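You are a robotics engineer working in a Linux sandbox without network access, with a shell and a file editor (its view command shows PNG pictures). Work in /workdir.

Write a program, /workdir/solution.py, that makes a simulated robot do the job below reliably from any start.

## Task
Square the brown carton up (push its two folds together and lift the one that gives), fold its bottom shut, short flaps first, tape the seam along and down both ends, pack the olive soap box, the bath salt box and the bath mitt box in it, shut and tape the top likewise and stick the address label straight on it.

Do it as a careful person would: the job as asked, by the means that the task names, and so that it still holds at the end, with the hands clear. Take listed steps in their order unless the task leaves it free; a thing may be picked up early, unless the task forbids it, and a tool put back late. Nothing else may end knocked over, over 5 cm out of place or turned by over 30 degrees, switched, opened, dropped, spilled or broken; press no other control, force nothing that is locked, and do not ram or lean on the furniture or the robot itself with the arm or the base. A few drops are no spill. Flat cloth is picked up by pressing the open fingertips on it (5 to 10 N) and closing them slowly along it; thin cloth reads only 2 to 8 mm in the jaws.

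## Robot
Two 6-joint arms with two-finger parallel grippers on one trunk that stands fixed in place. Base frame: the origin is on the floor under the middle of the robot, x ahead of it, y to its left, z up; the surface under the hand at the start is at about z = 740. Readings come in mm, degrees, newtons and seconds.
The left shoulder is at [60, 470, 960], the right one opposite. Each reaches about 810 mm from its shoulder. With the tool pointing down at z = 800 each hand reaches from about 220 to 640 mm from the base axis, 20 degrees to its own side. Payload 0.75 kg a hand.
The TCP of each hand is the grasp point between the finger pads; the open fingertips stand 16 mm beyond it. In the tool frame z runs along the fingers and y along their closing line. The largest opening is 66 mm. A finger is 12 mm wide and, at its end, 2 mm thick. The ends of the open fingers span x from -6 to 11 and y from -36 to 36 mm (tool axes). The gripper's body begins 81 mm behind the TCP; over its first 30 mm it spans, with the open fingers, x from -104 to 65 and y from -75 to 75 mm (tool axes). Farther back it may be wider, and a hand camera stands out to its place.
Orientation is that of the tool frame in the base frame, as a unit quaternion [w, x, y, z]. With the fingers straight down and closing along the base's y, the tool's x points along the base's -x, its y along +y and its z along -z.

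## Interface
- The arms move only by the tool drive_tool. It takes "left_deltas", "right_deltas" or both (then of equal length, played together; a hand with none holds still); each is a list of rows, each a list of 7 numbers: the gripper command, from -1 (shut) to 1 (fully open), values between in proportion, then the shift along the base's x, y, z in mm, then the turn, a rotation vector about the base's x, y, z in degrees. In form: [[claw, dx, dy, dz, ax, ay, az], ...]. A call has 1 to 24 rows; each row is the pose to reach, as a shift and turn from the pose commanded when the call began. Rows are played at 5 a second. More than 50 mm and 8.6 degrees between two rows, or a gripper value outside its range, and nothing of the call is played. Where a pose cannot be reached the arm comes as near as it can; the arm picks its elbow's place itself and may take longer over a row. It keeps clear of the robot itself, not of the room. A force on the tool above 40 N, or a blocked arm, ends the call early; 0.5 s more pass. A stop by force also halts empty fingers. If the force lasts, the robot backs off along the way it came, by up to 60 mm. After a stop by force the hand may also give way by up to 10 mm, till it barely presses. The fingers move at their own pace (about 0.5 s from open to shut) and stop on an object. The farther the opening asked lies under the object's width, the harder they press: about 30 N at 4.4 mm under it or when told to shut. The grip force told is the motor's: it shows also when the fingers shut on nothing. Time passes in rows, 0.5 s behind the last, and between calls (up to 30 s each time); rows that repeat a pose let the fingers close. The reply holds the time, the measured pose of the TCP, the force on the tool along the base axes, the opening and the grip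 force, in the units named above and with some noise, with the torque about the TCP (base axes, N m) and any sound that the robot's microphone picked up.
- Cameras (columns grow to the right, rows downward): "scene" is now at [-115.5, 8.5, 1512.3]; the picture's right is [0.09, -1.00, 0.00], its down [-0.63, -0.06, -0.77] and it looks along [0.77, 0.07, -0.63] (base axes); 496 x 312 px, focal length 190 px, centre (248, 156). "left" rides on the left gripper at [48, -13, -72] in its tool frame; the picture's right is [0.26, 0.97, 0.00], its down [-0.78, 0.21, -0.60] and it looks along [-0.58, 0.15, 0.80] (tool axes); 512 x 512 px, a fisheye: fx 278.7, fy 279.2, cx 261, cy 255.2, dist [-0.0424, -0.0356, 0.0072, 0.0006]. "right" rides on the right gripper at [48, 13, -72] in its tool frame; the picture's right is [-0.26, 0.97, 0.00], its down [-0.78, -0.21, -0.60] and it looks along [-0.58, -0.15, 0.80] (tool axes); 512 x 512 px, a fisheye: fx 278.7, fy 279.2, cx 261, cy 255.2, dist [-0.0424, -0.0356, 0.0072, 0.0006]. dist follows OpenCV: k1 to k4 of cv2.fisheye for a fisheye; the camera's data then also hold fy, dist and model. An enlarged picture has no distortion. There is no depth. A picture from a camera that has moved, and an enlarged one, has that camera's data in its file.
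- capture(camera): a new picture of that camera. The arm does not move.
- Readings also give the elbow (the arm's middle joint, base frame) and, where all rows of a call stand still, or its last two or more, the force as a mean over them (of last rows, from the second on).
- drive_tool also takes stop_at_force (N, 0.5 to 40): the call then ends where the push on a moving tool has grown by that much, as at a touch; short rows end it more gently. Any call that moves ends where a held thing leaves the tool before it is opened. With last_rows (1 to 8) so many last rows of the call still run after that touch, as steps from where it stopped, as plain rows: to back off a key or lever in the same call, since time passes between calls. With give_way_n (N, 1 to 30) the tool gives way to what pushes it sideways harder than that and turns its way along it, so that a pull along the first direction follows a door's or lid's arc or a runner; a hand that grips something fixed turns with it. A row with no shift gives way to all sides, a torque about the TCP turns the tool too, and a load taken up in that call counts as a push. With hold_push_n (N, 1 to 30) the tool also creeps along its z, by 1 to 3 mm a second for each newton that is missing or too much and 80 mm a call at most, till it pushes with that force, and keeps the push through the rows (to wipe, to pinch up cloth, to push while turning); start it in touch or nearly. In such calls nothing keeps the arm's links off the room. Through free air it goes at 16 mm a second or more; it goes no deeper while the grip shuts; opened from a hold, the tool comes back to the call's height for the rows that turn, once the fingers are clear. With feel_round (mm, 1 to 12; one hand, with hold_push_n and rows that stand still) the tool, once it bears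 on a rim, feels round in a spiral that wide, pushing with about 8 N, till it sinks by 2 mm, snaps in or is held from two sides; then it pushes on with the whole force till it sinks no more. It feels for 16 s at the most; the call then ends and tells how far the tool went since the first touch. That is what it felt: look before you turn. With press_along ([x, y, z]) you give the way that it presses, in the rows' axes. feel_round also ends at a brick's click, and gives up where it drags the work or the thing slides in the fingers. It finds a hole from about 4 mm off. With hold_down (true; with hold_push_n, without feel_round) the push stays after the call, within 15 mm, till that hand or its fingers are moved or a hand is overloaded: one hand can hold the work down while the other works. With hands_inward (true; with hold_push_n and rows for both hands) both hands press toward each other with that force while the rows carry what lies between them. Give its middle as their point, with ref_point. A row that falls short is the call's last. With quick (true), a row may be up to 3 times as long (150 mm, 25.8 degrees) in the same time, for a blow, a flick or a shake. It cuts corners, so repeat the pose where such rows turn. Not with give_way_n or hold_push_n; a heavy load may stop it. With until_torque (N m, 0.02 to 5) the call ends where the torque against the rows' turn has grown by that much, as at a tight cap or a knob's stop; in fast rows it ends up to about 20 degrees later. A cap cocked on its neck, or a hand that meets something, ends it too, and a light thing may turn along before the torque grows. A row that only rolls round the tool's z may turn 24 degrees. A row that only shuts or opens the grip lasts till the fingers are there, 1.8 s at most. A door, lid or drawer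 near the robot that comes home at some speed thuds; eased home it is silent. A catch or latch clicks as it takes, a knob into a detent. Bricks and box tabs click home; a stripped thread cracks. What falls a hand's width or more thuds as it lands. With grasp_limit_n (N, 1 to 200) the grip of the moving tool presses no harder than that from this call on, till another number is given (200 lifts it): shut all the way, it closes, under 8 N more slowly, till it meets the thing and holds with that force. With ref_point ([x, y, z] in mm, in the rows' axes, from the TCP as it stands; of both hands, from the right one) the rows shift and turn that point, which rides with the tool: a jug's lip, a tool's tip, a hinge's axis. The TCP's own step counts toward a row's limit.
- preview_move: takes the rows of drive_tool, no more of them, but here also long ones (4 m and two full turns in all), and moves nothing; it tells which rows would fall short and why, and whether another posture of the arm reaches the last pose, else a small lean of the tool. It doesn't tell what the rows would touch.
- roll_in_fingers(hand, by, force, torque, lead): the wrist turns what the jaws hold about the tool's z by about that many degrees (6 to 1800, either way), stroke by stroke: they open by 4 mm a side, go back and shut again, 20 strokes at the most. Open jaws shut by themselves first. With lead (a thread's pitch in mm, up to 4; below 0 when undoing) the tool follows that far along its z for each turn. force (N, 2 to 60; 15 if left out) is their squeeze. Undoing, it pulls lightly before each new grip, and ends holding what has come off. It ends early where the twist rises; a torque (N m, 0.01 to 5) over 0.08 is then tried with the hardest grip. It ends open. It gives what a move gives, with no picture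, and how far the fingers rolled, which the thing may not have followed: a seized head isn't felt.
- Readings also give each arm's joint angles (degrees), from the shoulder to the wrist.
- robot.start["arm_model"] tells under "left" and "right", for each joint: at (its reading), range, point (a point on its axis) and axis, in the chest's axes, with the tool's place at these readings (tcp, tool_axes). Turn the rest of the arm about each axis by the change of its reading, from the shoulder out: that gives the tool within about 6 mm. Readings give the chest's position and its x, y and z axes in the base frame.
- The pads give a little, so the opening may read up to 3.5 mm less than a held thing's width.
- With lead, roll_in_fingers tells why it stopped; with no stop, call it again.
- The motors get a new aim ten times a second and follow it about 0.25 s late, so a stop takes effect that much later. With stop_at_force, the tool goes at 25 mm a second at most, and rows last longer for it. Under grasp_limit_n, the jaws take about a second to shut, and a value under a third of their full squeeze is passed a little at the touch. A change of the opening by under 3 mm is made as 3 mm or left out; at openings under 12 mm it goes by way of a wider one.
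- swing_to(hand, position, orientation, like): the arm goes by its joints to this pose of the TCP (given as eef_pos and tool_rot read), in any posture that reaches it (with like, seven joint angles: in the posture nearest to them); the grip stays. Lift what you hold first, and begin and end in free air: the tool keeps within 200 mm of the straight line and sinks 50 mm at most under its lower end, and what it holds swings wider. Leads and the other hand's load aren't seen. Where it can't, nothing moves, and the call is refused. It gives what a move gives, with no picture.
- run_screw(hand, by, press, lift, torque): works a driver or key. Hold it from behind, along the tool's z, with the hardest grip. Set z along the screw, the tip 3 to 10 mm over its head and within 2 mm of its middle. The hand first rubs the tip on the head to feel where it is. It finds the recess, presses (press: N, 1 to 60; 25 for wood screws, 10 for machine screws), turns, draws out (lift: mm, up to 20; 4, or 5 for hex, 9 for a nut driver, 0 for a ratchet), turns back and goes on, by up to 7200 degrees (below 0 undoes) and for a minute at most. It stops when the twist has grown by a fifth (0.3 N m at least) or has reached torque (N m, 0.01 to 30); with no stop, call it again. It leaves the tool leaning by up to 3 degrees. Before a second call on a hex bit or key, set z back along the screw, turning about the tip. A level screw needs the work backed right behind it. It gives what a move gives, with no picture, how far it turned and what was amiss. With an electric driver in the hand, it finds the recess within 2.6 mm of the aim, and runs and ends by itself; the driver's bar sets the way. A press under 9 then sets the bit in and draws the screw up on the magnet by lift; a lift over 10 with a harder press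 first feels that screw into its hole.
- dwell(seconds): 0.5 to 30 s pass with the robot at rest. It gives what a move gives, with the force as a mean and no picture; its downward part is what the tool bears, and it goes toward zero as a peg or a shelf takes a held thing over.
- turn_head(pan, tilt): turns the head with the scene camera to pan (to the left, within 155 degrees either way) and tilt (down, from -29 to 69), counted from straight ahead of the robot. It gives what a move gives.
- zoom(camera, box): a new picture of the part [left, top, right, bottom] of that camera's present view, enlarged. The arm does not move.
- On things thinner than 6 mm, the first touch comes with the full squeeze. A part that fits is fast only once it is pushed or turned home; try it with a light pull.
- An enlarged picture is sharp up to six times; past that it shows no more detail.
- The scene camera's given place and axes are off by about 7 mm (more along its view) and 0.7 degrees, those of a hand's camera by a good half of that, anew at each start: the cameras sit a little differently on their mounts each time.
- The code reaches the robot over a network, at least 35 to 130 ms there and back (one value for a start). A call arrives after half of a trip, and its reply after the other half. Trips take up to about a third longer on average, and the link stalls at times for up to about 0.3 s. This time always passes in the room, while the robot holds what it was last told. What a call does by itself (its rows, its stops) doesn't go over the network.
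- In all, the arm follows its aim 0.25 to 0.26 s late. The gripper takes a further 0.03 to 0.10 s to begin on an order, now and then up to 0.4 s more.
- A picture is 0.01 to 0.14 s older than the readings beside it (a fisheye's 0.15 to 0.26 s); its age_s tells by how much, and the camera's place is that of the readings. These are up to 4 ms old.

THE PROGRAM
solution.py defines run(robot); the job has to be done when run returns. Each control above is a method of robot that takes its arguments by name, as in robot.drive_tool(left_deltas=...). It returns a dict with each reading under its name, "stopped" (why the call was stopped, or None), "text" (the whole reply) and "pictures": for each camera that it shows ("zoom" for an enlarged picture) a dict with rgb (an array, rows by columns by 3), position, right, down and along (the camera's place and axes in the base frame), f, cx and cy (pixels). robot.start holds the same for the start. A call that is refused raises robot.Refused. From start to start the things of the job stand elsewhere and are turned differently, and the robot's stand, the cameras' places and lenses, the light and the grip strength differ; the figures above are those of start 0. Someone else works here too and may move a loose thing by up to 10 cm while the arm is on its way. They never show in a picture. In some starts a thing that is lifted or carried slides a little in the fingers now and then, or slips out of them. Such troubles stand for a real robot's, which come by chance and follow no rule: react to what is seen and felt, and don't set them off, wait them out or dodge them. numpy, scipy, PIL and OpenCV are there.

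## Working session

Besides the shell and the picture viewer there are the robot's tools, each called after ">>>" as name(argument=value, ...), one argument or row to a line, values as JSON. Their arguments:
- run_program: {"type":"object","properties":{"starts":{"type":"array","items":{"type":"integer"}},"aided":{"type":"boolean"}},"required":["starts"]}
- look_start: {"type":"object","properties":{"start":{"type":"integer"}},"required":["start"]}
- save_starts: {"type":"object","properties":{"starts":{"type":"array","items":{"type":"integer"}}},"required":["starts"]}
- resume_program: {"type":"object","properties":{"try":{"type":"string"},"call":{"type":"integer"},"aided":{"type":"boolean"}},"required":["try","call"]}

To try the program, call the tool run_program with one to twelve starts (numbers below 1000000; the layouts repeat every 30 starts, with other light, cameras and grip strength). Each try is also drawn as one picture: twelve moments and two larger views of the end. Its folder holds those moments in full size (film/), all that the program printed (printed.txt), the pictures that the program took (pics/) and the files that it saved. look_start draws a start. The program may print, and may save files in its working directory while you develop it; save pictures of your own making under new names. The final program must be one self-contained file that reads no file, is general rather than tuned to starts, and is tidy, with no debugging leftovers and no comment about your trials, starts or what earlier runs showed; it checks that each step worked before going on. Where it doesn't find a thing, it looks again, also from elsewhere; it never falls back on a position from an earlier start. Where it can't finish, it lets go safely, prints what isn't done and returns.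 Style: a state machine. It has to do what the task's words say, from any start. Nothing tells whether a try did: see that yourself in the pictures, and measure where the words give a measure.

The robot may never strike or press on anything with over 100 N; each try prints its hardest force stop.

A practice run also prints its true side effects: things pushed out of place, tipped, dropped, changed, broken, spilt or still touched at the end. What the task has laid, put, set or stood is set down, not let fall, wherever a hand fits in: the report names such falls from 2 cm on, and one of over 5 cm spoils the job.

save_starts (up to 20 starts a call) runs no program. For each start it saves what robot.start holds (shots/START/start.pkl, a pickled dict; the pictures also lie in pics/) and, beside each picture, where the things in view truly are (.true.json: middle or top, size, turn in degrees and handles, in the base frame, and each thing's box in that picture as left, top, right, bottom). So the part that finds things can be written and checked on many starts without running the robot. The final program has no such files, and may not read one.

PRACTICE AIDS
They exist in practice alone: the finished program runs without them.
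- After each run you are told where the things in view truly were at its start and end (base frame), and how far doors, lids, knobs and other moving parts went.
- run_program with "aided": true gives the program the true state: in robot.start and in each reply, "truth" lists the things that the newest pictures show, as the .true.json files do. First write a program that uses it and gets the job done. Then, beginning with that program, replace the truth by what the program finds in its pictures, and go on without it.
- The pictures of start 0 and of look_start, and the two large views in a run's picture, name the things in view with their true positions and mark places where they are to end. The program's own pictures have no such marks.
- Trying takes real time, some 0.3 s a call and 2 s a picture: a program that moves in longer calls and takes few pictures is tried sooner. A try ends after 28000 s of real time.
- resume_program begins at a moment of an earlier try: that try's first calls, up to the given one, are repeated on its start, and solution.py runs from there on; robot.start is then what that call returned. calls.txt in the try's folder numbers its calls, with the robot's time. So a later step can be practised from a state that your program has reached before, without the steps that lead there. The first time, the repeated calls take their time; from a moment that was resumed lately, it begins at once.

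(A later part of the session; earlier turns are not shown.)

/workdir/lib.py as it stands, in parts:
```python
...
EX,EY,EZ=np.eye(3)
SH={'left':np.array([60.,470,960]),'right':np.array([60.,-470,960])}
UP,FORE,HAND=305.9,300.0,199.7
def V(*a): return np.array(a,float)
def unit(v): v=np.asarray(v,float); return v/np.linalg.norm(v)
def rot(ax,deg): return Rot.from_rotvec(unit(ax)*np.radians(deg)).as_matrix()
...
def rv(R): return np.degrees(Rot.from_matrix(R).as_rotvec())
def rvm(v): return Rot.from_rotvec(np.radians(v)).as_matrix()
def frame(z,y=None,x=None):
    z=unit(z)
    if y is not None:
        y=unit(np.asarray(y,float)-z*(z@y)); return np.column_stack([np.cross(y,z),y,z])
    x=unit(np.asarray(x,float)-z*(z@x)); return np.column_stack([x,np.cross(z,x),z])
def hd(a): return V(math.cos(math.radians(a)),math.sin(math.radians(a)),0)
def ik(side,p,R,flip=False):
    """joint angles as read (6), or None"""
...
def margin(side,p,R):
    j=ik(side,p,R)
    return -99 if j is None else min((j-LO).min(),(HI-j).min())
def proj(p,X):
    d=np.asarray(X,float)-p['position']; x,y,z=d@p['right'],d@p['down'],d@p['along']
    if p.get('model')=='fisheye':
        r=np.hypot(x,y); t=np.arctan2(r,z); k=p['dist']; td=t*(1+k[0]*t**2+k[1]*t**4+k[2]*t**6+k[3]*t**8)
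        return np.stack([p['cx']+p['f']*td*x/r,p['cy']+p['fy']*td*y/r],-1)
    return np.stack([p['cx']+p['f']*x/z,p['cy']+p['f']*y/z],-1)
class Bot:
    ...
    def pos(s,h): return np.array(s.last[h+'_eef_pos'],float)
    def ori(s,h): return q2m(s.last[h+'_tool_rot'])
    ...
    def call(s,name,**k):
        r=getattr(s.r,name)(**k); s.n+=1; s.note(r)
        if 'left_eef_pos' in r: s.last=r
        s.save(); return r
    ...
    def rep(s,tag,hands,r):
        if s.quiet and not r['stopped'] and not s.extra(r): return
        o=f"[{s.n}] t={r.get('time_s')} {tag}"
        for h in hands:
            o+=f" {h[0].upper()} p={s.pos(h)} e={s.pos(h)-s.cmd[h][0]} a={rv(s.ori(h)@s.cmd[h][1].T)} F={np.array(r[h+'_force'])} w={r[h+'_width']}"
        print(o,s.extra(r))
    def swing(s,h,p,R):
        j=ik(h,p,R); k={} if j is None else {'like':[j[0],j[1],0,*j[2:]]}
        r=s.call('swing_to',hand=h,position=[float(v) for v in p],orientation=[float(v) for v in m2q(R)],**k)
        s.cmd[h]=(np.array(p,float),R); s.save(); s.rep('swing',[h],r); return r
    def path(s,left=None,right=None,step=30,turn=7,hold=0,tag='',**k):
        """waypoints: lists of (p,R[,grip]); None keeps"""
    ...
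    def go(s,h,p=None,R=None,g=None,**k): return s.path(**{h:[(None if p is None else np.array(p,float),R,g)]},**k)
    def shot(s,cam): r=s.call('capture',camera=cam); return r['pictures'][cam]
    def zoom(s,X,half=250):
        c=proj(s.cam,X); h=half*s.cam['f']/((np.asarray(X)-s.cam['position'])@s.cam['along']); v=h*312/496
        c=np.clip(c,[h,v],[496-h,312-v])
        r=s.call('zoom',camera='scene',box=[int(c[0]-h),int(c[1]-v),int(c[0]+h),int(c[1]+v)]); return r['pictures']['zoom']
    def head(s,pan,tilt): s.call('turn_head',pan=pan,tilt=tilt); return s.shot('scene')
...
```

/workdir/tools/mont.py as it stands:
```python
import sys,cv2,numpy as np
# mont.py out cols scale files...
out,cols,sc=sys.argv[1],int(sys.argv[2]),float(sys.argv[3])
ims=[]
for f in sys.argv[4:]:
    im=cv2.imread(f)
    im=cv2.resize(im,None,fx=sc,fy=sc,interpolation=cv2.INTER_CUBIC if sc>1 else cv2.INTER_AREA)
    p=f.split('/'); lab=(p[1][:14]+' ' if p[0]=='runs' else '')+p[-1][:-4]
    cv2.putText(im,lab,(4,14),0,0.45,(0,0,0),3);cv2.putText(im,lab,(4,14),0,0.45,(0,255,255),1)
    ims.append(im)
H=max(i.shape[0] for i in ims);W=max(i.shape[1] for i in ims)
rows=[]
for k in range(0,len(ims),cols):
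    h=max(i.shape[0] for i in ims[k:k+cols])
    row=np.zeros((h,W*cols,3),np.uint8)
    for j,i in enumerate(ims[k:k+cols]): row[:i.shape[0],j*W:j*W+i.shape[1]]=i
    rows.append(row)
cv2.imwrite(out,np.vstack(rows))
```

View /workdir/v/a.png

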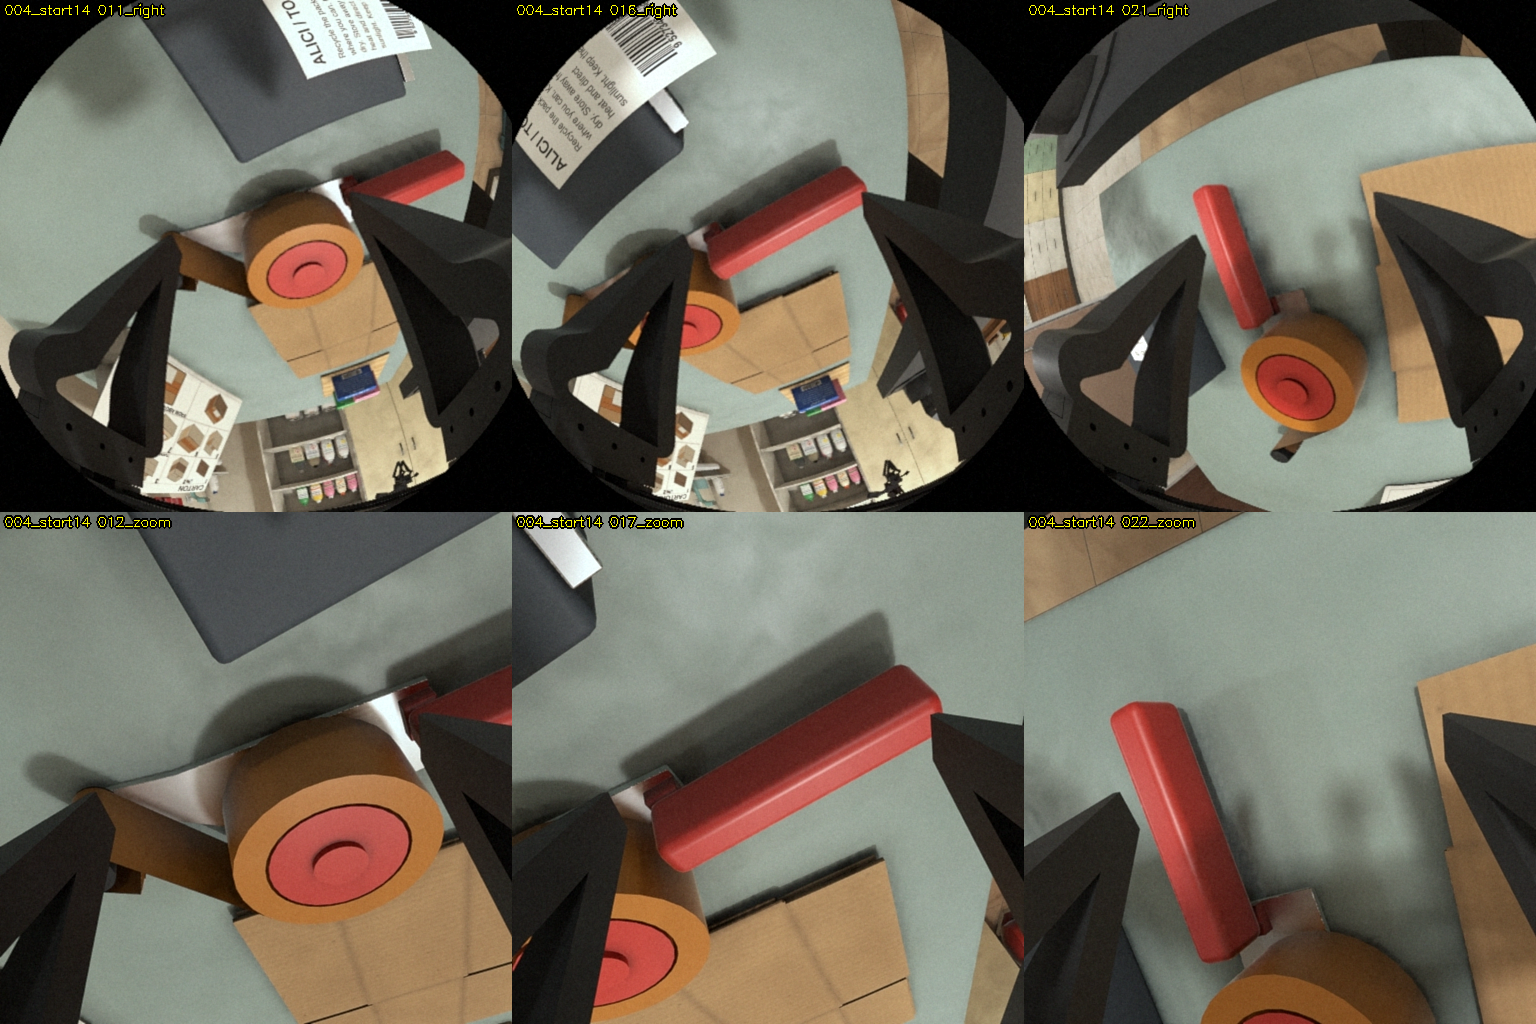

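View /workdir/v/b.png

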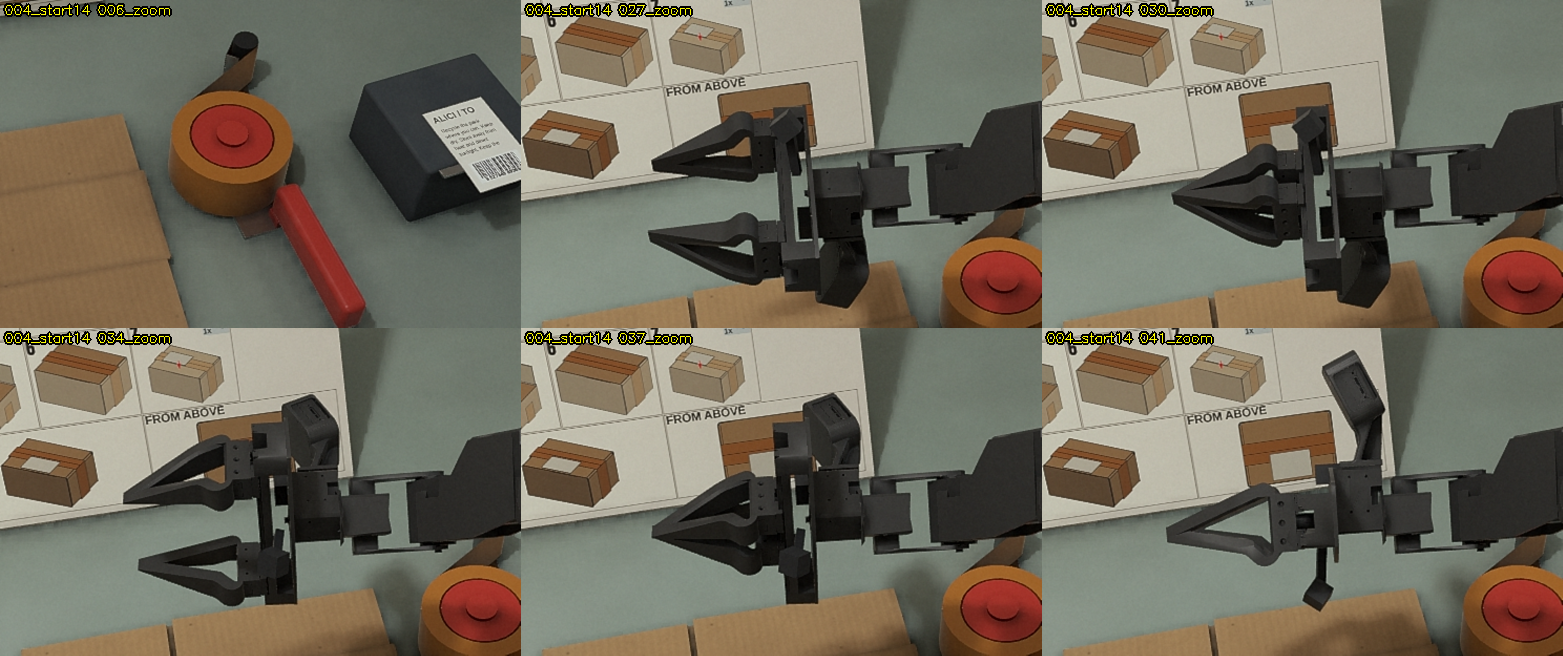

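```bash
cd /workdir && cat > solution.py <<'E'
import sys; sys.path.insert(0,'/workdir')
from lib import *
def run(robot):
    b=Bot(robot); b.quiet=True
    rng=np.random.default_rng(5); out=[]
    D=frame(-EZ,y=EY)
    park={'left':V(250,650,1100),'right':V(250,-650,1100)}
    for h in SH: b.swing(h,park[h],D)
    b.head(0,52)
    for h in SH:
        sg=1 if h=='left' else -1
        n=0
        while n<14:
            p=V(rng.uniform(280,480),sg*rng.uniform(-60,420),rng.uniform(900,1050))
            az=math.degrees(math.atan2(*(p-SH[h])[1::-1]))
            R=rot(EZ,az+rng.uniform(-40,40))@rot(EY,-rng.uniform(0,60))@D@rot(EZ,rng.uniform(-80,80))
            if margin(h,p,R)<12 or ik(h,p,R)[4]<20: continue
            try: b.swing(h,p,R)
            except robot.Refused: continue
            b.call('dwell',seconds=0.5); rd=b.last
            r=b.call('capture',camera=h); n+=1
            out.append(dict(h=h,cmd=(p,R),rd={k:v for k,v in rd.items() if k not in('pictures','truth')},pic=r['pictures'][h],truth=r['truth']))
        b.swing(h,park[h],D)
    pickle.dump(out,open('data.pkl','wb'))
    print('.'*3000)
E
sed -i "s/    print('.'\*3000)//" solution.py
```

```text
(no output)
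```

>>> run_program(
  starts=[14,6],
  aided=true,
)

```text
start 14: the program ran to its end; ended at 106 s after 90 calls; force stops 0; side effects: none; picture: runs/005_start14/film.png
truly, at the start (base frame, mm): brown carton middle [399.0, 88.0, 742.0], turned -86.0 degrees; olive soap box middle [389.0, 418.0, 776.0], turned -180.0 degrees; brown carton inside top [357.0, 85.0, 813.0], turned -86.0 degrees; bath salt box middle [349.0, 340.0, 781.0], turned -180.0 degrees; bath mitt box middle [384.0, 262.0, 779.0], turned -180.0 degrees; address label middle [406.0, -430.0, 815.0], turned -78.0 degrees; gift board middle [369.0, 340.0, 744.0], turned -180.0 degrees; brown carton left wall middle [397.0, 118.0, 748.0], turned to 2.0 degrees (shut 90.0, open 0.0); brown carton left bottom flap middle [317.0, 113.0, 748.0], turned to 0.0 degrees (shut 90.0, open 0.0); brown carton back bottom flap middle [325.0, -57.0, 751.0], turned to 0.0 degrees (shut 90.0, open 0.0); brown carton left top flap middle [477.0, 124.0, 748.0], turned to 0.0 degrees (shut 90.0, open 0.0); brown carton front bottom flap middle [316.0, 82.0, 742.0], turned to 0.0 degrees (shut 90.0, open 0.0); brown carton back wall middle [409.0, -51.0, 751.0], turned to 178.0 degrees (shut 90.0, open 0.0); brown carton front top flap middle [483.0, 94.0, 742.0], turned to 0.0 degrees (shut 90.0, open 0.0); brown carton back top flap middle [493.0, -45.0, 751.0], turned to 0.0 degrees (shut 90.0, open 0.0); red tape gun middle [426.0, -241.0, 769.0], turned 10.0 degrees
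truly, at the end (base frame, mm): brown carton middle [399.0, 88.0, 742.0], turned -86.0 degrees; olive soap box middle [389.0, 418.0, 776.0], turned -180.0 degrees; brown carton inside top [357.0, 85.0, 813.0], turned -86.0 degrees; bath salt box middle [349.0, 340.0, 781.0], turned -180.0 degrees; bath mitt box middle [384.0, 262.0, 779.0], turned -180.0 degrees; address label middle [406.0, -430.0, 815.0], turned -78.0 degrees; label feeder middle [443.0, -421.0, 777.0], turned -78.0 degrees
truly, parts that move: brown carton left wall turns from 90 (shut) to 0 (open) degrees: 2 at the start, 2 to 2 on the way, 2 at the end; brown carton left bottom flap turns from 90 (shut) to 0 (open) degrees: 0 at the start, 0 to 0 on the way, 0 at the end; brown carton back bottom flap turns from 90 (shut) to 0 (open) degrees: 0 at the start, 0 to 0 on the way, 0 at the end; brown carton left top flap turns from 90 (shut) to 0 (open) degrees: 0 at the start, 0 to 0 on the way, 0 at the end; brown carton front bottom flap turns from 90 (shut) to 0 (open) degrees: 0 at the start, 0 to 0 on the way, 0 at the end; brown carton back wall turns from 90 (shut) to 0 (open) degrees: 178 at the start, 178 to 178 on the way, 178 at the end; brown carton front top flap turns from 90 (shut) to 0 (open) degrees: 0 at the start, 0 to 0 on the way, 0 at the end; brown carton back top flap turns from 90 (shut) to 0 (open) degrees: 0 at the start, 0 to 0 on the way, 0 at the end

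start 6: the program ran to its end; ended at 102 s after 90 calls; force stops 0; side effects: none; picture: runs/005_start6/film.png
truly, at the start (base frame, mm): brown carton middle [372.0, 64.0, 742.0], turned -96.0 degrees; olive soap box middle [434.0, 440.0, 776.0], turned -156.0 degrees; brown carton inside top [330.0, 68.0, 813.0], turned -96.0 degrees; bath salt box middle [430.0, 353.0, 781.0], turned -156.0 degrees; bath mitt box middle [494.0, 296.0, 779.0], turned -156.0 degrees; address label middle [432.0, -455.0, 815.0], turned -90.0 degrees; brown carton back wall middle [358.0, -75.0, 751.0], turned to 178.0 degrees (shut 90.0, open 0.0); brown carton back bottom flap middle [275.0, -67.0, 751.0], turned to 0.0 degrees (shut 90.0, open 0.0); brown carton back top flap middle [442.0, -83.0, 751.0], turned to 0.0 degrees (shut 90.0, open 0.0); brown carton left wall middle [375.0, 94.0, 748.0], turned to 2.0 degrees (shut 90.0, open 0.0); brown carton front bottom flap middle [288.0, 72.0, 742.0], turned to 0.0 degrees (shut 90.0, open 0.0); brown carton left bottom flap middle [295.0, 102.0, 748.0], turned to 0.0 degrees (shut 90.0, open 0.0); brown carton front top flap middle [455.0, 56.0, 742.0], turned to 0.0 degrees (shut 90.0, open 0.0); brown carton left top flap middle [454.0, 87.0, 748.0], turned to 0.0 degrees (shut 90.0, open 0.0); gift board middle [448.0, 361.0, 744.0], turned -156.0 degrees; red tape gun middle [420.0, -310.0, 769.0], turned 0.0 degrees
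truly, at the end (base frame, mm): olive soap box middle [434.0, 440.0, 776.0], turned -156.0 degrees; brown carton inside top [330.0, 68.0, 813.0], turned -96.0 degrees; bath salt box middle [430.0, 353.0, 781.0], turned -156.0 degrees; bath mitt box middle [494.0, 296.0, 779.0], turned -156.0 degrees; address label middle [432.0, -455.0, 815.0], turned -90.0 degrees; label feeder middle [470.0, -455.0, 777.0], turned -90.0 degrees
truly, parts that move: brown carton back wall turns from 90 (shut) to 0 (open) degrees: 178 at the start, 178 to 178 on the way, 178 at the end; brown carton back bottom flap turns from 90 (shut) to 0 (open) degrees: 0 at the start, 0 to 0 on the way, 0 at the end; brown carton back top flap turns from 90 (shut) to 0 (open) degrees: 0 at the start, 0 to 0 on the way, 0 at the end; brown carton left wall turns from 90 (shut) to 0 (open) degrees: 2 at the start, 2 to 2 on the way, 2 at the end; brown carton front bottom flap turns from 90 (shut) to 0 (open) degrees: 0 at the start, 0 to 0 on the way, 0 at the end; brown carton left bottom flap turns from 90 (shut) to 0 (open) degrees: 0 at the start, 0 to 0 on the way, 0 at the end; brown carton front top flap turns from 90 (shut) to 0 (open) degrees: 0 at the start, 0 to 0 on the way, 0 at the end; brown carton left top flap turns from 90 (shut) to 0 (open) degrees: 0 at the start, 0 to 0 on the way, 0 at the end
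```

```bash
cd /workdir; ls runs; python3 -c "
import pickle,glob
d=pickle.load(open(sorted(glob.glob('runs/*start14/data.pkl'))[-1],'rb'))
print([(t['name'],t.get('box')) for t in d[0]['truth']])
"
```

```text
003_start3
004_start14
005_start14
005_start6
[('brown carton', None), ('olive soap box', None), ('brown carton inside', None), ('bath salt box', None), ('bath mitt box', None), ('address label', None), ('gift board', None), ('brown carton left top flap', None), ('brown carton left wall', None), ('brown carton front top flap', None), ('brown carton left bottom flap', None), ('brown carton front bottom flap', None), ('label feeder', None), ('brown carton back top flap', None), ('brown carton back wall', None), ('carton leaflet', None)]
```

```bash
cd /workdir && cat > tools/sag.py <<'E'
import sys; sys.path.insert(0,'/workdir')
from lib import *
for run in ('005_start14','005_start6'):
    d=pickle.load(open(f'runs/{run}/data.pkl','rb'))
    for h in SH:
        A=[];E=[]
        for o in d:
            if o['h']!=h: continue
            p,R=o['cmd']; j=ik(h,p,R); m=np.array(o['rd'][h+'_joint angles'])[[0,1,3,4,5,6]]
            w=p-HAND*R[:,2]-SH[h]; ra=unit([w[0],w[1],0]); r=w@ra; el=UP*math.sin(math.radians(j[1]+11.31))
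            if run.endswith('14') and h=='right': print(j,m-j,'r',round(r),round(el),round(R[:,2]@ra,2),np.array(o['rd'][h+'_eef_pos'])-p)
            A.append([1,el,r-el,R[:,2]@ra]);E.append(m-j)
        A=np.array(A);E=np.array(E)
        for k in (1,2,4):
            c=np.linalg.lstsq(A,E[:,k],rcond=None)[0]; print(run,h,k,['%.4f'%v for v in c],'res %.2f'%np.std(E[:,k]-A@c))
        print(np.round(E.std(0),2).tolist())
E
python3 tools/sag.py; python3 tools/mont.py v/a.png 4 0.75 $(ls runs/005_start14/pics/*_{left,right}.png | sed -n '2,7p;17,22p')
```

```text
005_start14 left 1 ['-0.4191', '-0.0003', '0.0048', '0.0539'] res 0.52
005_start14 left 2 ['-2.0334', '0.0016', '0.0075', '0.2636'] res 0.35
005_start14 left 4 ['0.7923', '-0.0002', '-0.0022', '0.0110'] res 0.25
[0.13, 0.53, 0.43, 0.49, 0.25, 0.44]
[ 60.4  28.4  83.2 -55.8  41.8 131.9] [-0.   0.4  0.7  0.5  0.2 -0.2] r 474 195 0.56 [-2.2 -3.7 -9.4]
[ 48.4  -9.7 131.9  -1.2  24.6 -61.1] [ 0.2  1.2 -0.   0.   0.3 -0.3] r 262 9 0.55 [-2.1 -0.9 -8.8]
[ 45.3  47.4  33.5  -0.1  99.  -13.3] [ 0.1  0.6  0.4 -0.1  0.1 -0.4] r 558 261 0.0 [-2.  -0.3 -7.9]
[ 17.  -28.  126.1  -1.3  54.7  29.4] [ 0.2  0.9  0.  -0.1  0.4 -0.2] r 209 -88 0.46 [-0.5  0.3 -5.8]
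[45.4 13.4 87.4 -8.6 44.3 52.6] [ 0.1  0.3  1.  -0.1  0.1  0.2] r 423 128 0.57 [-3.3 -2.9 -8.8]
[ 32.6   2.9  97.2  -1.6  78.2 -15.5] [ 0.1  1.4  0.2 -0.2 -0.4  0.3] r 370 75 0.03 [  0.4   0.4 -10.3]
[ 65.2  17.2 105.  -34.9  30.  117.2] [-0.1  0.4 -0.1  0.3  0.3 -0.3] r 400 146 0.51 [-0.  -1.8 -3.1]
[ 29.   -5.  118.3   8.4  54.9  25.5] [ 0.2  1.3 -0.1 -0.4  0.   0.2] r 309 34 0.21 [-0.2  0.4 -7.6]
[ 34.8 -12.  124.  -15.   40.9 -43. ] [-0.2  1.2 -0.1  0.2  0.2 -0.1] r 275 -4 0.47 [-0.  -1.5 -8.3]
[ 50.    1.4 105.5   0.6  72.  -18. ] [-0.   0.2  0.8 -0.4 -0.2  0. ] r 354 67 0.02 [-1.2 -3.4 -5.3]
[ 36.6 -10.7 118.2   2.4  38.7  -5.5] [ 0.1  1.3  0.1  0.1  0.3 -0.3] r 289 3 0.56 [-0.9  0.4 -9.9]
[49.1 28.8 64.1  3.  76.  63.1] [-0.3  0.4  0.7  0.1 -0.1 -0.2] r 497 197 0.19 [-0.2 -3.  -7.3]
[ 11.7  -1.9 116.7  -1.9  49.7 -66.2] [ 0.2  1.3  0.1 -0.   0.1  0.2] r 322 50 0.27 [-2.1  1.3 -9.5]
[ 71.2   1.2 104.2 -34.1  44.7  14.7] [-0.1  0.3  0.7  0.2  0.3 -0.1] r 356 66 0.53 [-0.7 -4.2 -8. ]
005_start14 right 1 ['3.4337', '-0.0032', '-0.0075', '-0.7430'] res 0.34
005_start14 right 2 ['-4.0733', '0.0022', '0.0144', '0.4565'] res 0.24
005_start14 right 4 ['0.1761', '-0.0002', '-0.0011', '0.7740'] res 0.12
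[0.14, 0.46, 0.37, 0.23, 0.21, 0.23]
005_start6 left 1 ['-0.4966', '-0.0006', '0.0050', '0.1973'] res 0.50
005_start6 left 2 ['-0.9533', '0.0013', '0.0043', '0.0483'] res 0.35
005_start6 left 4 ['-0.0755', '0.0003', '0.0000', '0.4088'] res 0.16
[0.16, 0.51, 0.4, 0.29, 0.19, 0.25]
005_start6 right 1 ['3.1062', '-0.0035', '-0.0063', '-0.6392'] res 0.36
005_start6 right 2 ['-4.8525', '0.0033', '0.0168', '0.2491'] res 0.28
005_start6 right 4 ['0.3113', '-0.0005', '-0.0014', '0.8792'] res 0.18
[0.13, 0.49, 0.48, 0.29, 0.28, 0.32]
```

View /workdir/v/a.png

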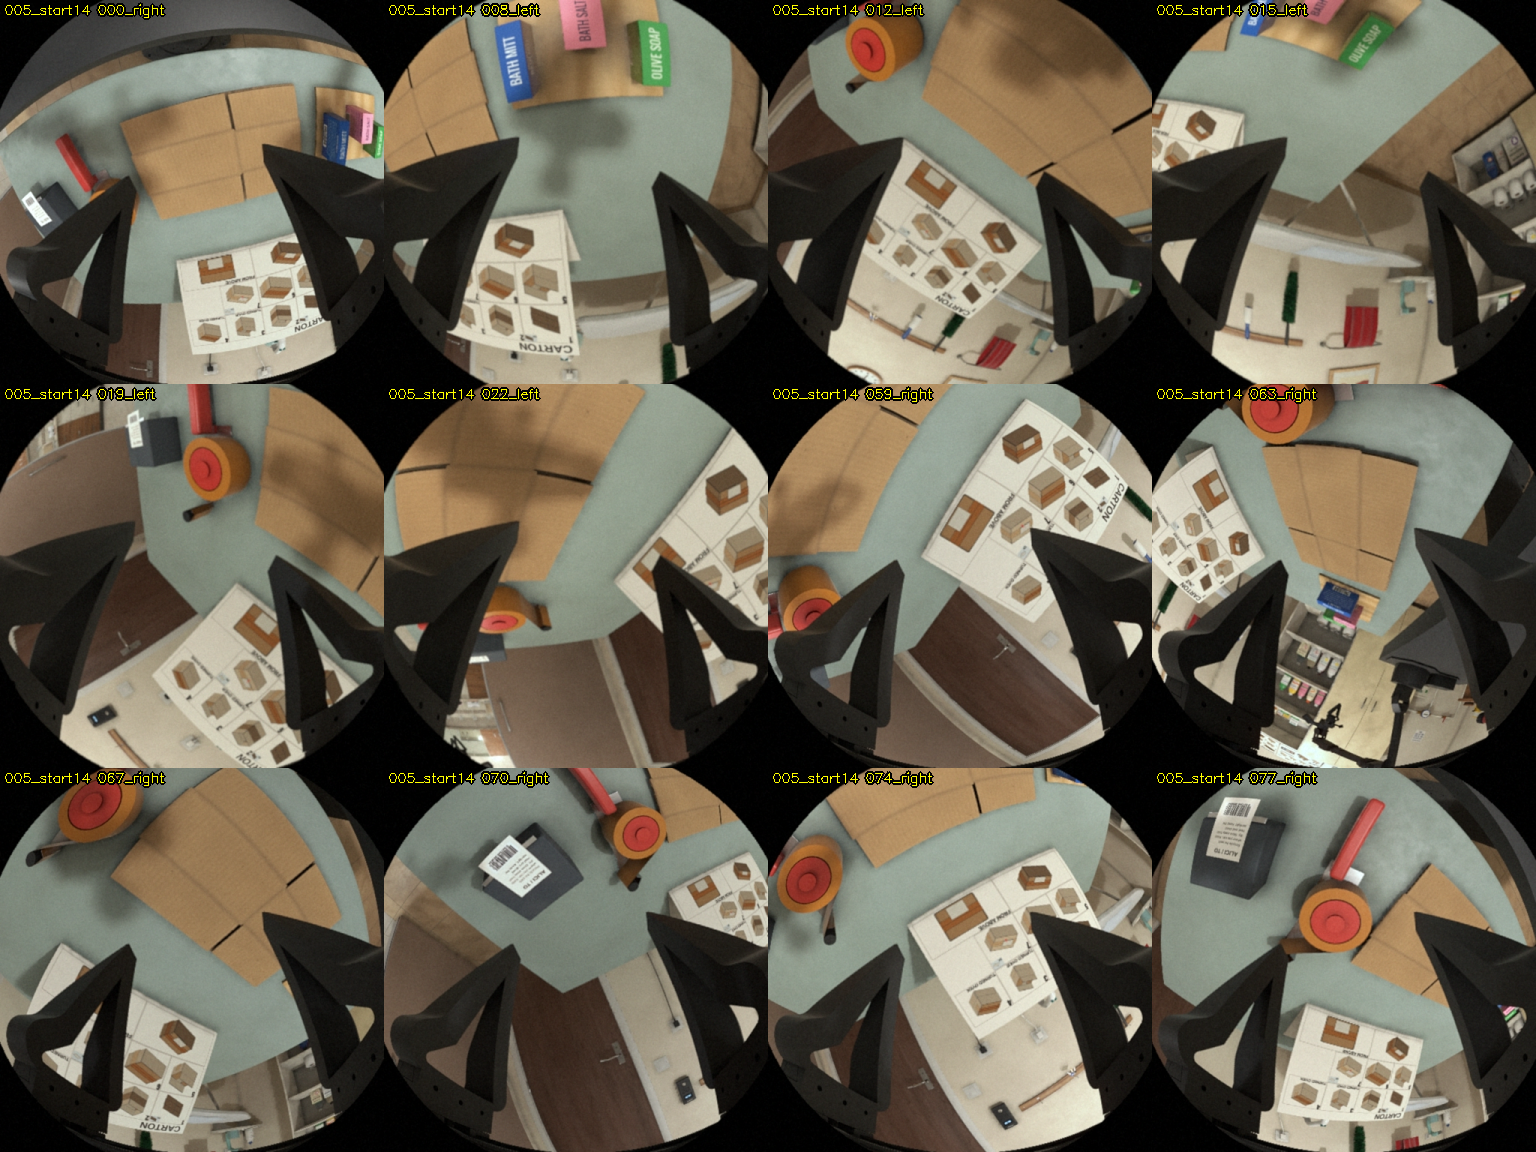

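```bash
cd /workdir && cat > tools/vis.py <<'E'
import sys; sys.path.insert(0,'/workdir')
from lib import *
import cv2,json
def load(f):
    p={k:(np.array(v) if isinstance(v,list) else v) for k,v in json.load(open(f[:-4]+'.json')).items()}
    p['bgr']=cv2.imread(f); p['rgb']=p['bgr'][...,::-1].copy(); return p
def rect(p,O,a,b,w,h,res=0.4,grid=20):
    """plane through O; picture right=a, up=b"""
    xs=np.arange(-w/2,w/2,res); ys=np.arange(h/2,-h/2,-res); X,Y=np.meshgrid(xs,ys)
    uv=proj(p,O+X[...,None]*a+Y[...,None]*b).astype(np.float32)-0.5
    im=cv2.remap(p['bgr'],uv[...,0],uv[...,1],cv2.INTER_CUBIC); o=im.copy()
    if grid:
        for x in np.arange(-(w//2//grid)*grid,w/2,grid):
            c=int((x+w/2)/res); cv2.line(o,(c,0),(c,len(ys)),(255,255,0),1); cv2.putText(im,str(int(x)),(c+1,len(ys)-4),0,0.35,(0,255,255))
        for y in np.arange(-(h//2//grid)*grid,h/2,grid):
            r=int((h/2-y)/res); cv2.line(o,(0,r),(len(xs),r),(255,255,0),1); cv2.putText(im,str(int(y)),(1,r-2),0,0.35,(0,255,255))
        im=cv2.addWeighted(im,0.75,o,0.25,0)
    return im
E
python3 - <<'E'
import sys; sys.path.insert(0,'/workdir/tools')
from vis import *
p=load('runs/004_start14/pics/006_zoom.png')
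a=hd(10);b=hd(100)
cv2.imwrite('v/a.png',np.vstack([rect(p,V(426,-241,z),a,b,360,150,0.35) for z in (794,783)]))
E
```

```text
(no output)
```

View /workdir/v/a.png

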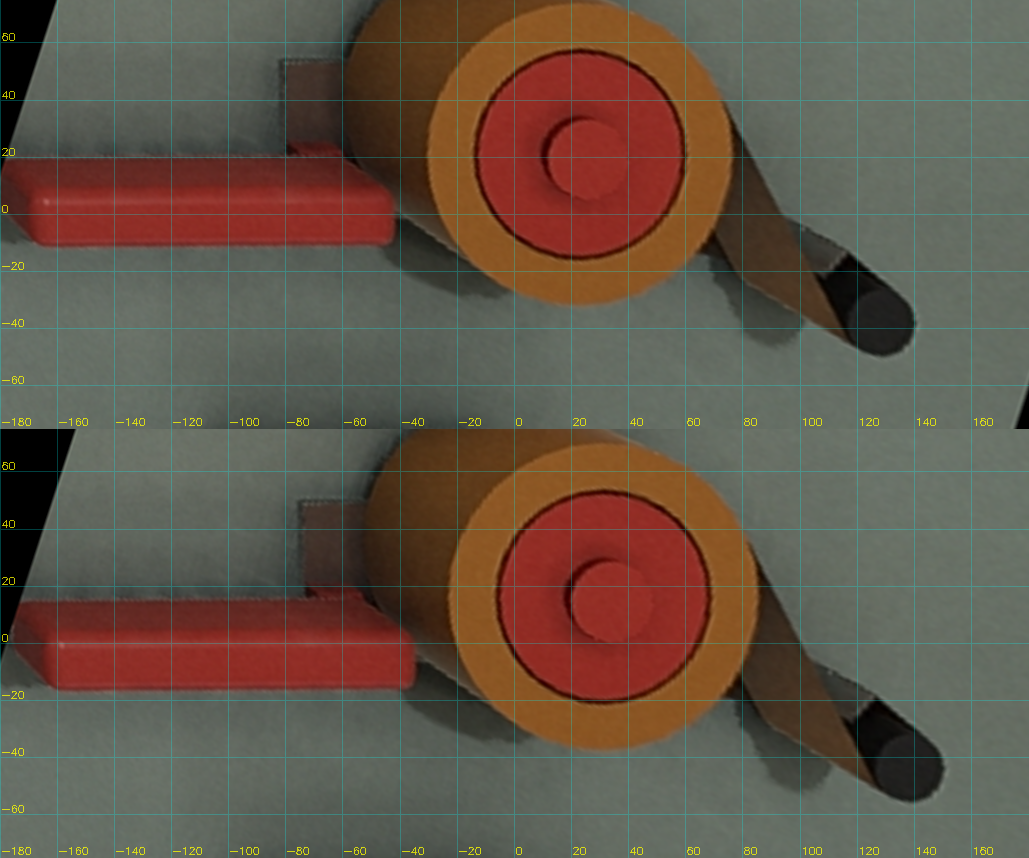

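```bash
cd /workdir && python3 - <<'E'
s=open('lib.py').read()
s=s.replace("    def shot(s,cam)","""    def settle(s,h,p,R=None,tol=1.5,n=3,**k):
        for i in range(n):
            e=np.asarray(p)-s.pos(h); a=V(0,0,0) if R is None else rv(R@s.ori(h).T)
            if np.linalg.norm(e)<tol: break
            s.go(h,s.cmd[h][0]+e,rvm(a*0.8)@s.cmd[h][1],tag='settle',**k)
    def rel(s,h,d=(0,0,0),a=(0,0,0),g=None,**k): return s.go(h,s.cmd[h][0]+np.array(d,float),rvm(a)@s.cmd[h][1],g,**k)
    def hzoom(s,h,box): return s.call('zoom',camera=h,box=box)['pictures']['zoom']
    def shot(s,cam)""")
s+='''
DOWN=frame(-EZ,y=EY)
PARK={'left':V(250,650,1100),'right':V(250,-650,1100)}
def tool(az,tilt,roll=0):
    """points down, leaning out by tilt toward heading az; roll about own z"""
    return rot(EZ,az)@rot(EY,-tilt)@DOWN@rot(EZ,roll)
'''
open('lib.py','w').write(s)
E
cat > solution.py <<'E'
import sys; sys.path.insert(0,'/workdir')
from lib import *
def run(robot):
    b=Bot(robot)
    for h in SH: b.swing(h,PARK[h],DOWN)
    b.head(-8,50)
    g=b.truth['red tape gun']; G=np.array(g['centre']); Rg=rot(EZ,g['yaw'])
    P=G+Rg@V(-58,-18,0); R=tool(g['yaw'],25)
    b.swing('right',P-R[:,2]*90,R)
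    b.go('right',P-R[:,2]*45+V(0,0,8),R); b.settle('right',P-R[:,2]*45,R)
    b.shot('right')
    b.rel('right',R[:,2]*45); b.settle('right',P,R)
    b.shot('right'); b.zoom(P,150)
    b.go('right',g=-1,hold=4); print(b.truth['red tape gun'])
    b.shot('right')
    b.rel('right',(0,0,100),step=15); b.shot('scene'); print(b.truth['red tape gun'])
    b.shot('right'); b.call('dwell',seconds=5);b.rep('dwell',['right'],b.last); b.shot('scene'); print(b.truth['red tape gun'])
    # nose in tool frame
    nose=R.T@(G+Rg@V(138,-51,0)-P); Rtg=R.T@Rg
    for N,Rgun in [(V(500,-100,1020),rot(EZ,40)@rot(EY,-35)),(V(450,-50,1020),rot(EZ,70)@rot(EX,-35)),(V(450,-50,1020),rot(EZ,70)@rot(EX,35)),(V(450,-50,1020),rot(EZ,70)@rot(EX,90)),(V(450,-50,950),rot(EZ,70)@rot(EX,90)@rot(EZ,-40))]:
        Rt=Rgun@Rtg.T; p=N-Rt@nose; print(ik('right',p,Rt))
        b.go('right',p,Rt,step=25,turn=5); b.shot('scene'); t=b.truth['red tape gun']; print(t['centre'],t['yaw'],t['tilt'],'expected',b.pos('right')+b.ori('right')@R.T@(G-P))
        b.zoom(b.pos('right')+b.ori('right')@(nose*0.85),140)
E
```

```text
(no output)
```

>>> run_program(
  starts=[14],
  aided=true,
)

```text
start 14: the program ran to its end; ended at 40 s after 35 calls; force stops 0; side effects: parcel gun is still touched; picture: runs/006_start14/film.png
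truly, at the start (base frame, mm): brown carton middle [399.0, 88.0, 742.0], turned -86.0 degrees; olive soap box middle [389.0, 418.0, 776.0], turned -180.0 degrees; brown carton inside top [357.0, 85.0, 813.0], turned -86.0 degrees; bath salt box middle [349.0, 340.0, 781.0], turned -180.0 degrees; bath mitt box middle [384.0, 262.0, 779.0], turned -180.0 degrees; address label middle [406.0, -430.0, 815.0], turned -78.0 degrees; gift board middle [369.0, 340.0, 744.0], turned -180.0 degrees; brown carton left wall middle [397.0, 118.0, 748.0], turned to 2.0 degrees (shut 90.0, open 0.0); brown carton left bottom flap middle [317.0, 113.0, 748.0], turned to 0.0 degrees (shut 90.0, open 0.0); brown carton back bottom flap middle [325.0, -57.0, 751.0], turned to 0.0 degrees (shut 90.0, open 0.0); brown carton left top flap middle [477.0, 124.0, 748.0], turned to 0.0 degrees (shut 90.0, open 0.0); brown carton front bottom flap middle [316.0, 82.0, 742.0], turned to 0.0 degrees (shut 90.0, open 0.0); brown carton back wall middle [409.0, -51.0, 751.0], turned to 178.0 degrees (shut 90.0, open 0.0); brown carton front top flap middle [483.0, 94.0, 742.0], turned to 0.0 degrees (shut 90.0, open 0.0); brown carton back top flap middle [493.0, -45.0, 751.0], turned to 0.0 degrees (shut 90.0, open 0.0); red tape gun middle [426.0, -241.0, 769.0], turned 10.0 degrees
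truly, at the end (base frame, mm): brown carton middle [399.0, 88.0, 742.0], turned -86.0 degrees; olive soap box middle [389.0, 418.0, 776.0], turned -180.0 degrees; brown carton inside top [357.0, 85.0, 813.0], turned -86.0 degrees; bath salt box middle [349.0, 340.0, 781.0], turned -180.0 degrees; bath mitt box middle [384.0, 262.0, 779.0], turned -180.0 degrees; address label middle [406.0, -430.0, 815.0], turned -78.0 degrees; red tape gun middle [392.0, -106.0, 1080.0], turned 112.0 degrees; brown carton back wall middle [409.0, -51.0, 751.0], turned to 178.0 degrees (shut 90.0, open 0.0); brown carton back bottom flap middle [325.0, -57.0, 751.0], turned to 0.0 degrees (shut 90.0, open 0.0); brown carton back top flap middle [493.0, -45.0, 751.0], turned to 0.0 degrees (shut 90.0, open 0.0); label feeder middle [443.0, -421.0, 777.0], turned -78.0 degrees
truly, parts that move: brown carton left wall turns from 90 (shut) to 0 (open) degrees: 2 at the start, 2 to 2 on the way, 2 at the end; brown carton left bottom flap turns from 90 (shut) to 0 (open) degrees: 0 at the start, 0 to 0 on the way, 0 at the end; brown carton back bottom flap turns from 90 (shut) to 0 (open) degrees: 0 at the start, 0 to 0 on the way, 0 at the end; brown carton left top flap turns from 90 (shut) to 0 (open) degrees: 0 at the start, 0 to 0 on the way, 0 at the end; brown carton front bottom flap turns from 90 (shut) to 0 (open) degrees: 0 at the start, 0 to 0 on the way, 0 at the end; brown carton back wall turns from 90 (shut) to 0 (open) degrees: 178 at the start, 178 to 178 on the way, 178 at the end; brown carton front top flap turns from 90 (shut) to 0 (open) degrees: 0 at the start, 0 to 0 on the way, 0 at the end; brown carton back top flap turns from 90 (shut) to 0 (open) degrees: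 0 at the start, 0 to 0 on the way, 0 at the end
 w=65.9 
[6] t=10.0  R p=[ 346.8 -275.7  815.1] e=[-6.5 -3.6 -2.7] a=[-0.5  0.7 -0.2] F=[-4.  -2.5  2. ] w=65.9 
[7] t=10.9 settle R p=[ 353.6 -272.4  810.4] e=[-6.2 -3.9 -2.1] a=[-0.7  0.9 -0.1] F=[-4.5 -4.   3.7] w=65.9 
[9] t=12.2  R p=[ 375.1 -269.   769.9] e=[-3.4 -3.8 -1.8] a=[-0.4  0.4 -0.4] F=[-3.9 -0.6  4. ] w=65.9 
[10] t=13.1 settle R p=[ 375.1 -267.4  769.6] e=[-0.3 -2.4 -1.2] a=[-0.5  0.2  0.1] F=[-1.5 -0.6  1.9] w=65.9 
[11] t=13.9 settle R p=[ 372.8 -269.5  768.2] e=[ 0.5 -3.1 -2. ] a=[-0.2  0.2 -0.5] F=[1.4 1.2 0.7] w=65.9 
[14] t=16.1  R p=[ 371.6 -269.8  767.5] e=[-0.7 -3.4 -2.7] a=[-0.3  0.2  0.1] F=[2.9 1.8 1.8] w=21.8 
{'name': 'red tape gun', 'centre': [426.0, -242.0, 769.0], 'size': [307.0, 125.0, 58.0], 'yaw': 11.0, 'tilt': 0, 'foot_top_z': [740.0, 798.0], 'handles': [[337.0, -276.0, 769.0]], 'call': 14}
[16] t=18.3  R p=[ 366.3 -272.6  853.9] e=[ -6.   -6.2 -16.3] a=[-1.9  2.   0.1] F=[  0.3   0.3 -10.3] w=21.8 
{'name': 'red tape gun', 'centre': [421.0, -243.0, 829.0], 'size': [307.0, 125.0, 58.0], 'yaw': 12.0, 'tilt': 25, 'foot_top_z': [737.0, 920.0], 'handles': [[341.0, -277.0, 869.0]], 'call': 17}
[19] t=24.1 dwell R p=[ 366.9 -271.   855.9] e=[ -5.4  -4.6 -14.3] a=[-1.6  2.  -0. ] F=[ 0.4 -0.2 -8.8] w=21.8 
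{'name': 'red tape gun', 'centre': [421.0, -242.0, 830.0], 'size': [307.0, 125.0, 58.0], 'yaw': 12.0, 'tilt': 26, 'foot_top_z': [737.0, 923.0], 'handles': [[342.0, -275.0, 871.0]], 'call': 20}
[  47.9    3.1  142.9 -164.6   26.6  170.1]
[21] t=26.9  R p=[ 354.7 -181.6  900.7] e=[-1.1 -3.7 -6.9] a=[-1.3  1.  -0. ] F=[0.3 0.7 0.4] w=21.8 
[397.0, -133.0, 897.0] 39.0 5 expected [ 380.1 -136.5  932.5]
[ 49.6 -13.6 126.4 -36.5  34.9  -4.1]
[24] t=30.0  R p=[ 353.9 -230.6  979.6] e=[ -3.7  -5.7 -21.5] a=[-2.5  2.   0. ] F=[ 3.2  0.9 -9.9] w=21.8 
[374.0, -180.0, 936.0] 49.0 50 expected [ 359.4 -171.6  966.4]
[ 19.6   6.9  95.3  41.1  88.4 -47.6]
[27] t=33.7  R p=[ 356.2 -228.9 1028.2] e=[ -1.4  -4.  -10.7] a=[-1.8  0.6 -0.1] F=[-7.8 -2.4 -5.5] w=21.8 
[343.0, -159.0, 1016.0] 93.0 46 expected [ 362.4 -169.1 1036.6]
[ 11.5  30.8  85.7  73.6 119.6 -30.9]
[30] t=36.7  R p=[ 381.7 -233.2 1042.4] e=[ -1.3   1.  -10.6] a=[-2.4  1.3  0.3] F=[-7.9 -0.6 -2.9] w=21.8 
[372.0, -167.0, 1070.0] 104.0 87 expected [ 401.7 -177.9 1057.7]
[ 19.6  35.9  56.4  70.6 118.7  25.6]
[33] t=39.2  R p=[ 406.4 -171.2 1091.7] e=[ 0.5 -0.  -9.6] a=[-2.4  1.7 -0.4] F=[-12.1  -4.1  -5.5] w=21.8 
[392.0, -106.0, 1081.0] 112.0 111 expected [ 425.2 -119.7 1065.5]
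```

```bash
cd /workdir && cat > tools/last.sh <<'E'
#!/bin/bash
# last.sh cols scale [pattern] : print log + montage of newest run
R=$(ls -dt runs/*/ | head -1); R=${R%/}
echo $R; cut -c1-260 $R/printed.txt | tail -${N:-60}
python3 tools/mont.py v/a.png ${1:-3} ${2:-1} $(ls $R/pics/*.png | grep -v '/000_' | grep -E "${3:-zoom|left|right}")
E
chmod +x tools/last.sh; tools/last.sh 3 1
```

```text
runs/006_start14
[1] t=2.3 swing L p=[ 253.3  651.2 1095.5] e=[ 3.3  1.2 -4.5] a=[-0.5  0.3 -0.1] F=[4.8 4.8 2.8] w=65.9 
[2] t=5.2 swing R p=[ 251.4 -650.1 1095.5] e=[ 1.4 -0.1 -4.5] a=[0.9 0.7 0.2] F=[ 4.7 -5.2  4.4] w=65.9 
[5] t=9.0 swing R p=[ 335.1 -276.4  850. ] e=[ 0.6 -1.  -0.6] a=[-0.1 -0.  -0.4] F=[0.7 1.6 3.7] w=65.9 
[6] t=10.0  R p=[ 346.8 -275.7  815.1] e=[-6.5 -3.6 -2.7] a=[-0.5  0.7 -0.2] F=[-4.  -2.5  2. ] w=65.9 
[7] t=10.9 settle R p=[ 353.6 -272.4  810.4] e=[-6.2 -3.9 -2.1] a=[-0.7  0.9 -0.1] F=[-4.5 -4.   3.7] w=65.9 
[9] t=12.2  R p=[ 375.1 -269.   769.9] e=[-3.4 -3.8 -1.8] a=[-0.4  0.4 -0.4] F=[-3.9 -0.6  4. ] w=65.9 
[10] t=13.1 settle R p=[ 375.1 -267.4  769.6] e=[-0.3 -2.4 -1.2] a=[-0.5  0.2  0.1] F=[-1.5 -0.6  1.9] w=65.9 
[11] t=13.9 settle R p=[ 372.8 -269.5  768.2] e=[ 0.5 -3.1 -2. ] a=[-0.2  0.2 -0.5] F=[1.4 1.2 0.7] w=65.9 
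[14] t=16.1  R p=[ 371.6 -269.8  767.5] e=[-0.7 -3.4 -2.7] a=[-0.3  0.2  0.1] F=[2.9 1.8 1.8] w=21.8 
{'name': 'red tape gun', 'centre': [426.0, -242.0, 769.0], 'size': [307.0, 125.0, 58.0], 'yaw': 11.0, 'tilt': 0, 'foot_top_z': [740.0, 798.0], 'handles': [[337.0, -276.0, 769.0]], 'call': 14}
[16] t=18.3  R p=[ 366.3 -272.6  853.9] e=[ -6.   -6.2 -16.3] a=[-1.9  2.   0.1] F=[  0.3   0.3 -10.3] w=21.8 
{'name': 'red tape gun', 'centre': [421.0, -243.0, 829.0], 'size': [307.0, 125.0, 58.0], 'yaw': 12.0, 'tilt': 25, 'foot_top_z': [737.0, 920.0], 'handles': [[341.0, -277.0, 869.0]], 'call': 17}
[19] t=24.1 dwell R p=[ 366.9 -271.   855.9] e=[ -5.4  -4.6 -14.3] a=[-1.6  2.  -0. ] F=[ 0.4 -0.2 -8.8] w=21.8 
{'name': 'red tape gun', 'centre': [421.0, -242.0, 830.0], 'size': [307.0, 125.0, 58.0], 'yaw': 12.0, 'tilt': 26, 'foot_top_z': [737.0, 923.0], 'handles': [[342.0, -275.0, 871.0]], 'call': 20}
[  47.9    3.1  142.9 -164.6   26.6  170.1]
[21] t=26.9  R p=[ 354.7 -181.6  900.7] e=[-1.1 -3.7 -6.9] a=[-1.3  1.  -0. ] F=[0.3 0.7 0.4] w=21.8 
[397.0, -133.0, 897.0] 39.0 5 expected [ 380.1 -136.5  932.5]
[ 49.6 -13.6 126.4 -36.5  34.9  -4.1]
[24] t=30.0  R p=[ 353.9 -230.6  979.6] e=[ -3.7  -5.7 -21.5] a=[-2.5  2.   0. ] F=[ 3.2  0.9 -9.9] w=21.8 
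[374.0, -180.0, 936.0] 49.0 50 expected [ 359.4 -171.6  966.4]
[ 19.6   6.9  95.3  41.1  88.4 -47.6]
[27] t=33.7  R p=[ 356.2 -228.9 1028.2] e=[ -1.4  -4.  -10.7] a=[-1.8  0.6 -0.1] F=[-7.8 -2.4 -5.5] w=21.8 
[343.0, -159.0, 1016.0] 93.0 46 expected [ 362.4 -169.1 1036.6]
[ 11.5  30.8  85.7  73.6 119.6 -30.9]
[30] t=36.7  R p=[ 381.7 -233.2 1042.4] e=[ -1.3   1.  -10.6] a=[-2.4  1.3  0.3] F=[-7.9 -0.6 -2.9] w=21.8 
[372.0, -167.0, 1070.0] 104.0 87 expected [ 401.7 -177.9 1057.7]
[ 19.6  35.9  56.4  70.6 118.7  25.6]
[33] t=39.2  R p=[ 406.4 -171.2 1091.7] e=[ 0.5 -0.  -9.6] a=[-2.4  1.7 -0.4] F=[-12.1  -4.1  -5.5] w=21.8 
[392.0, -106.0, 1081.0] 112.0 111 expected [ 425.2 -119.7 1065.5]
```

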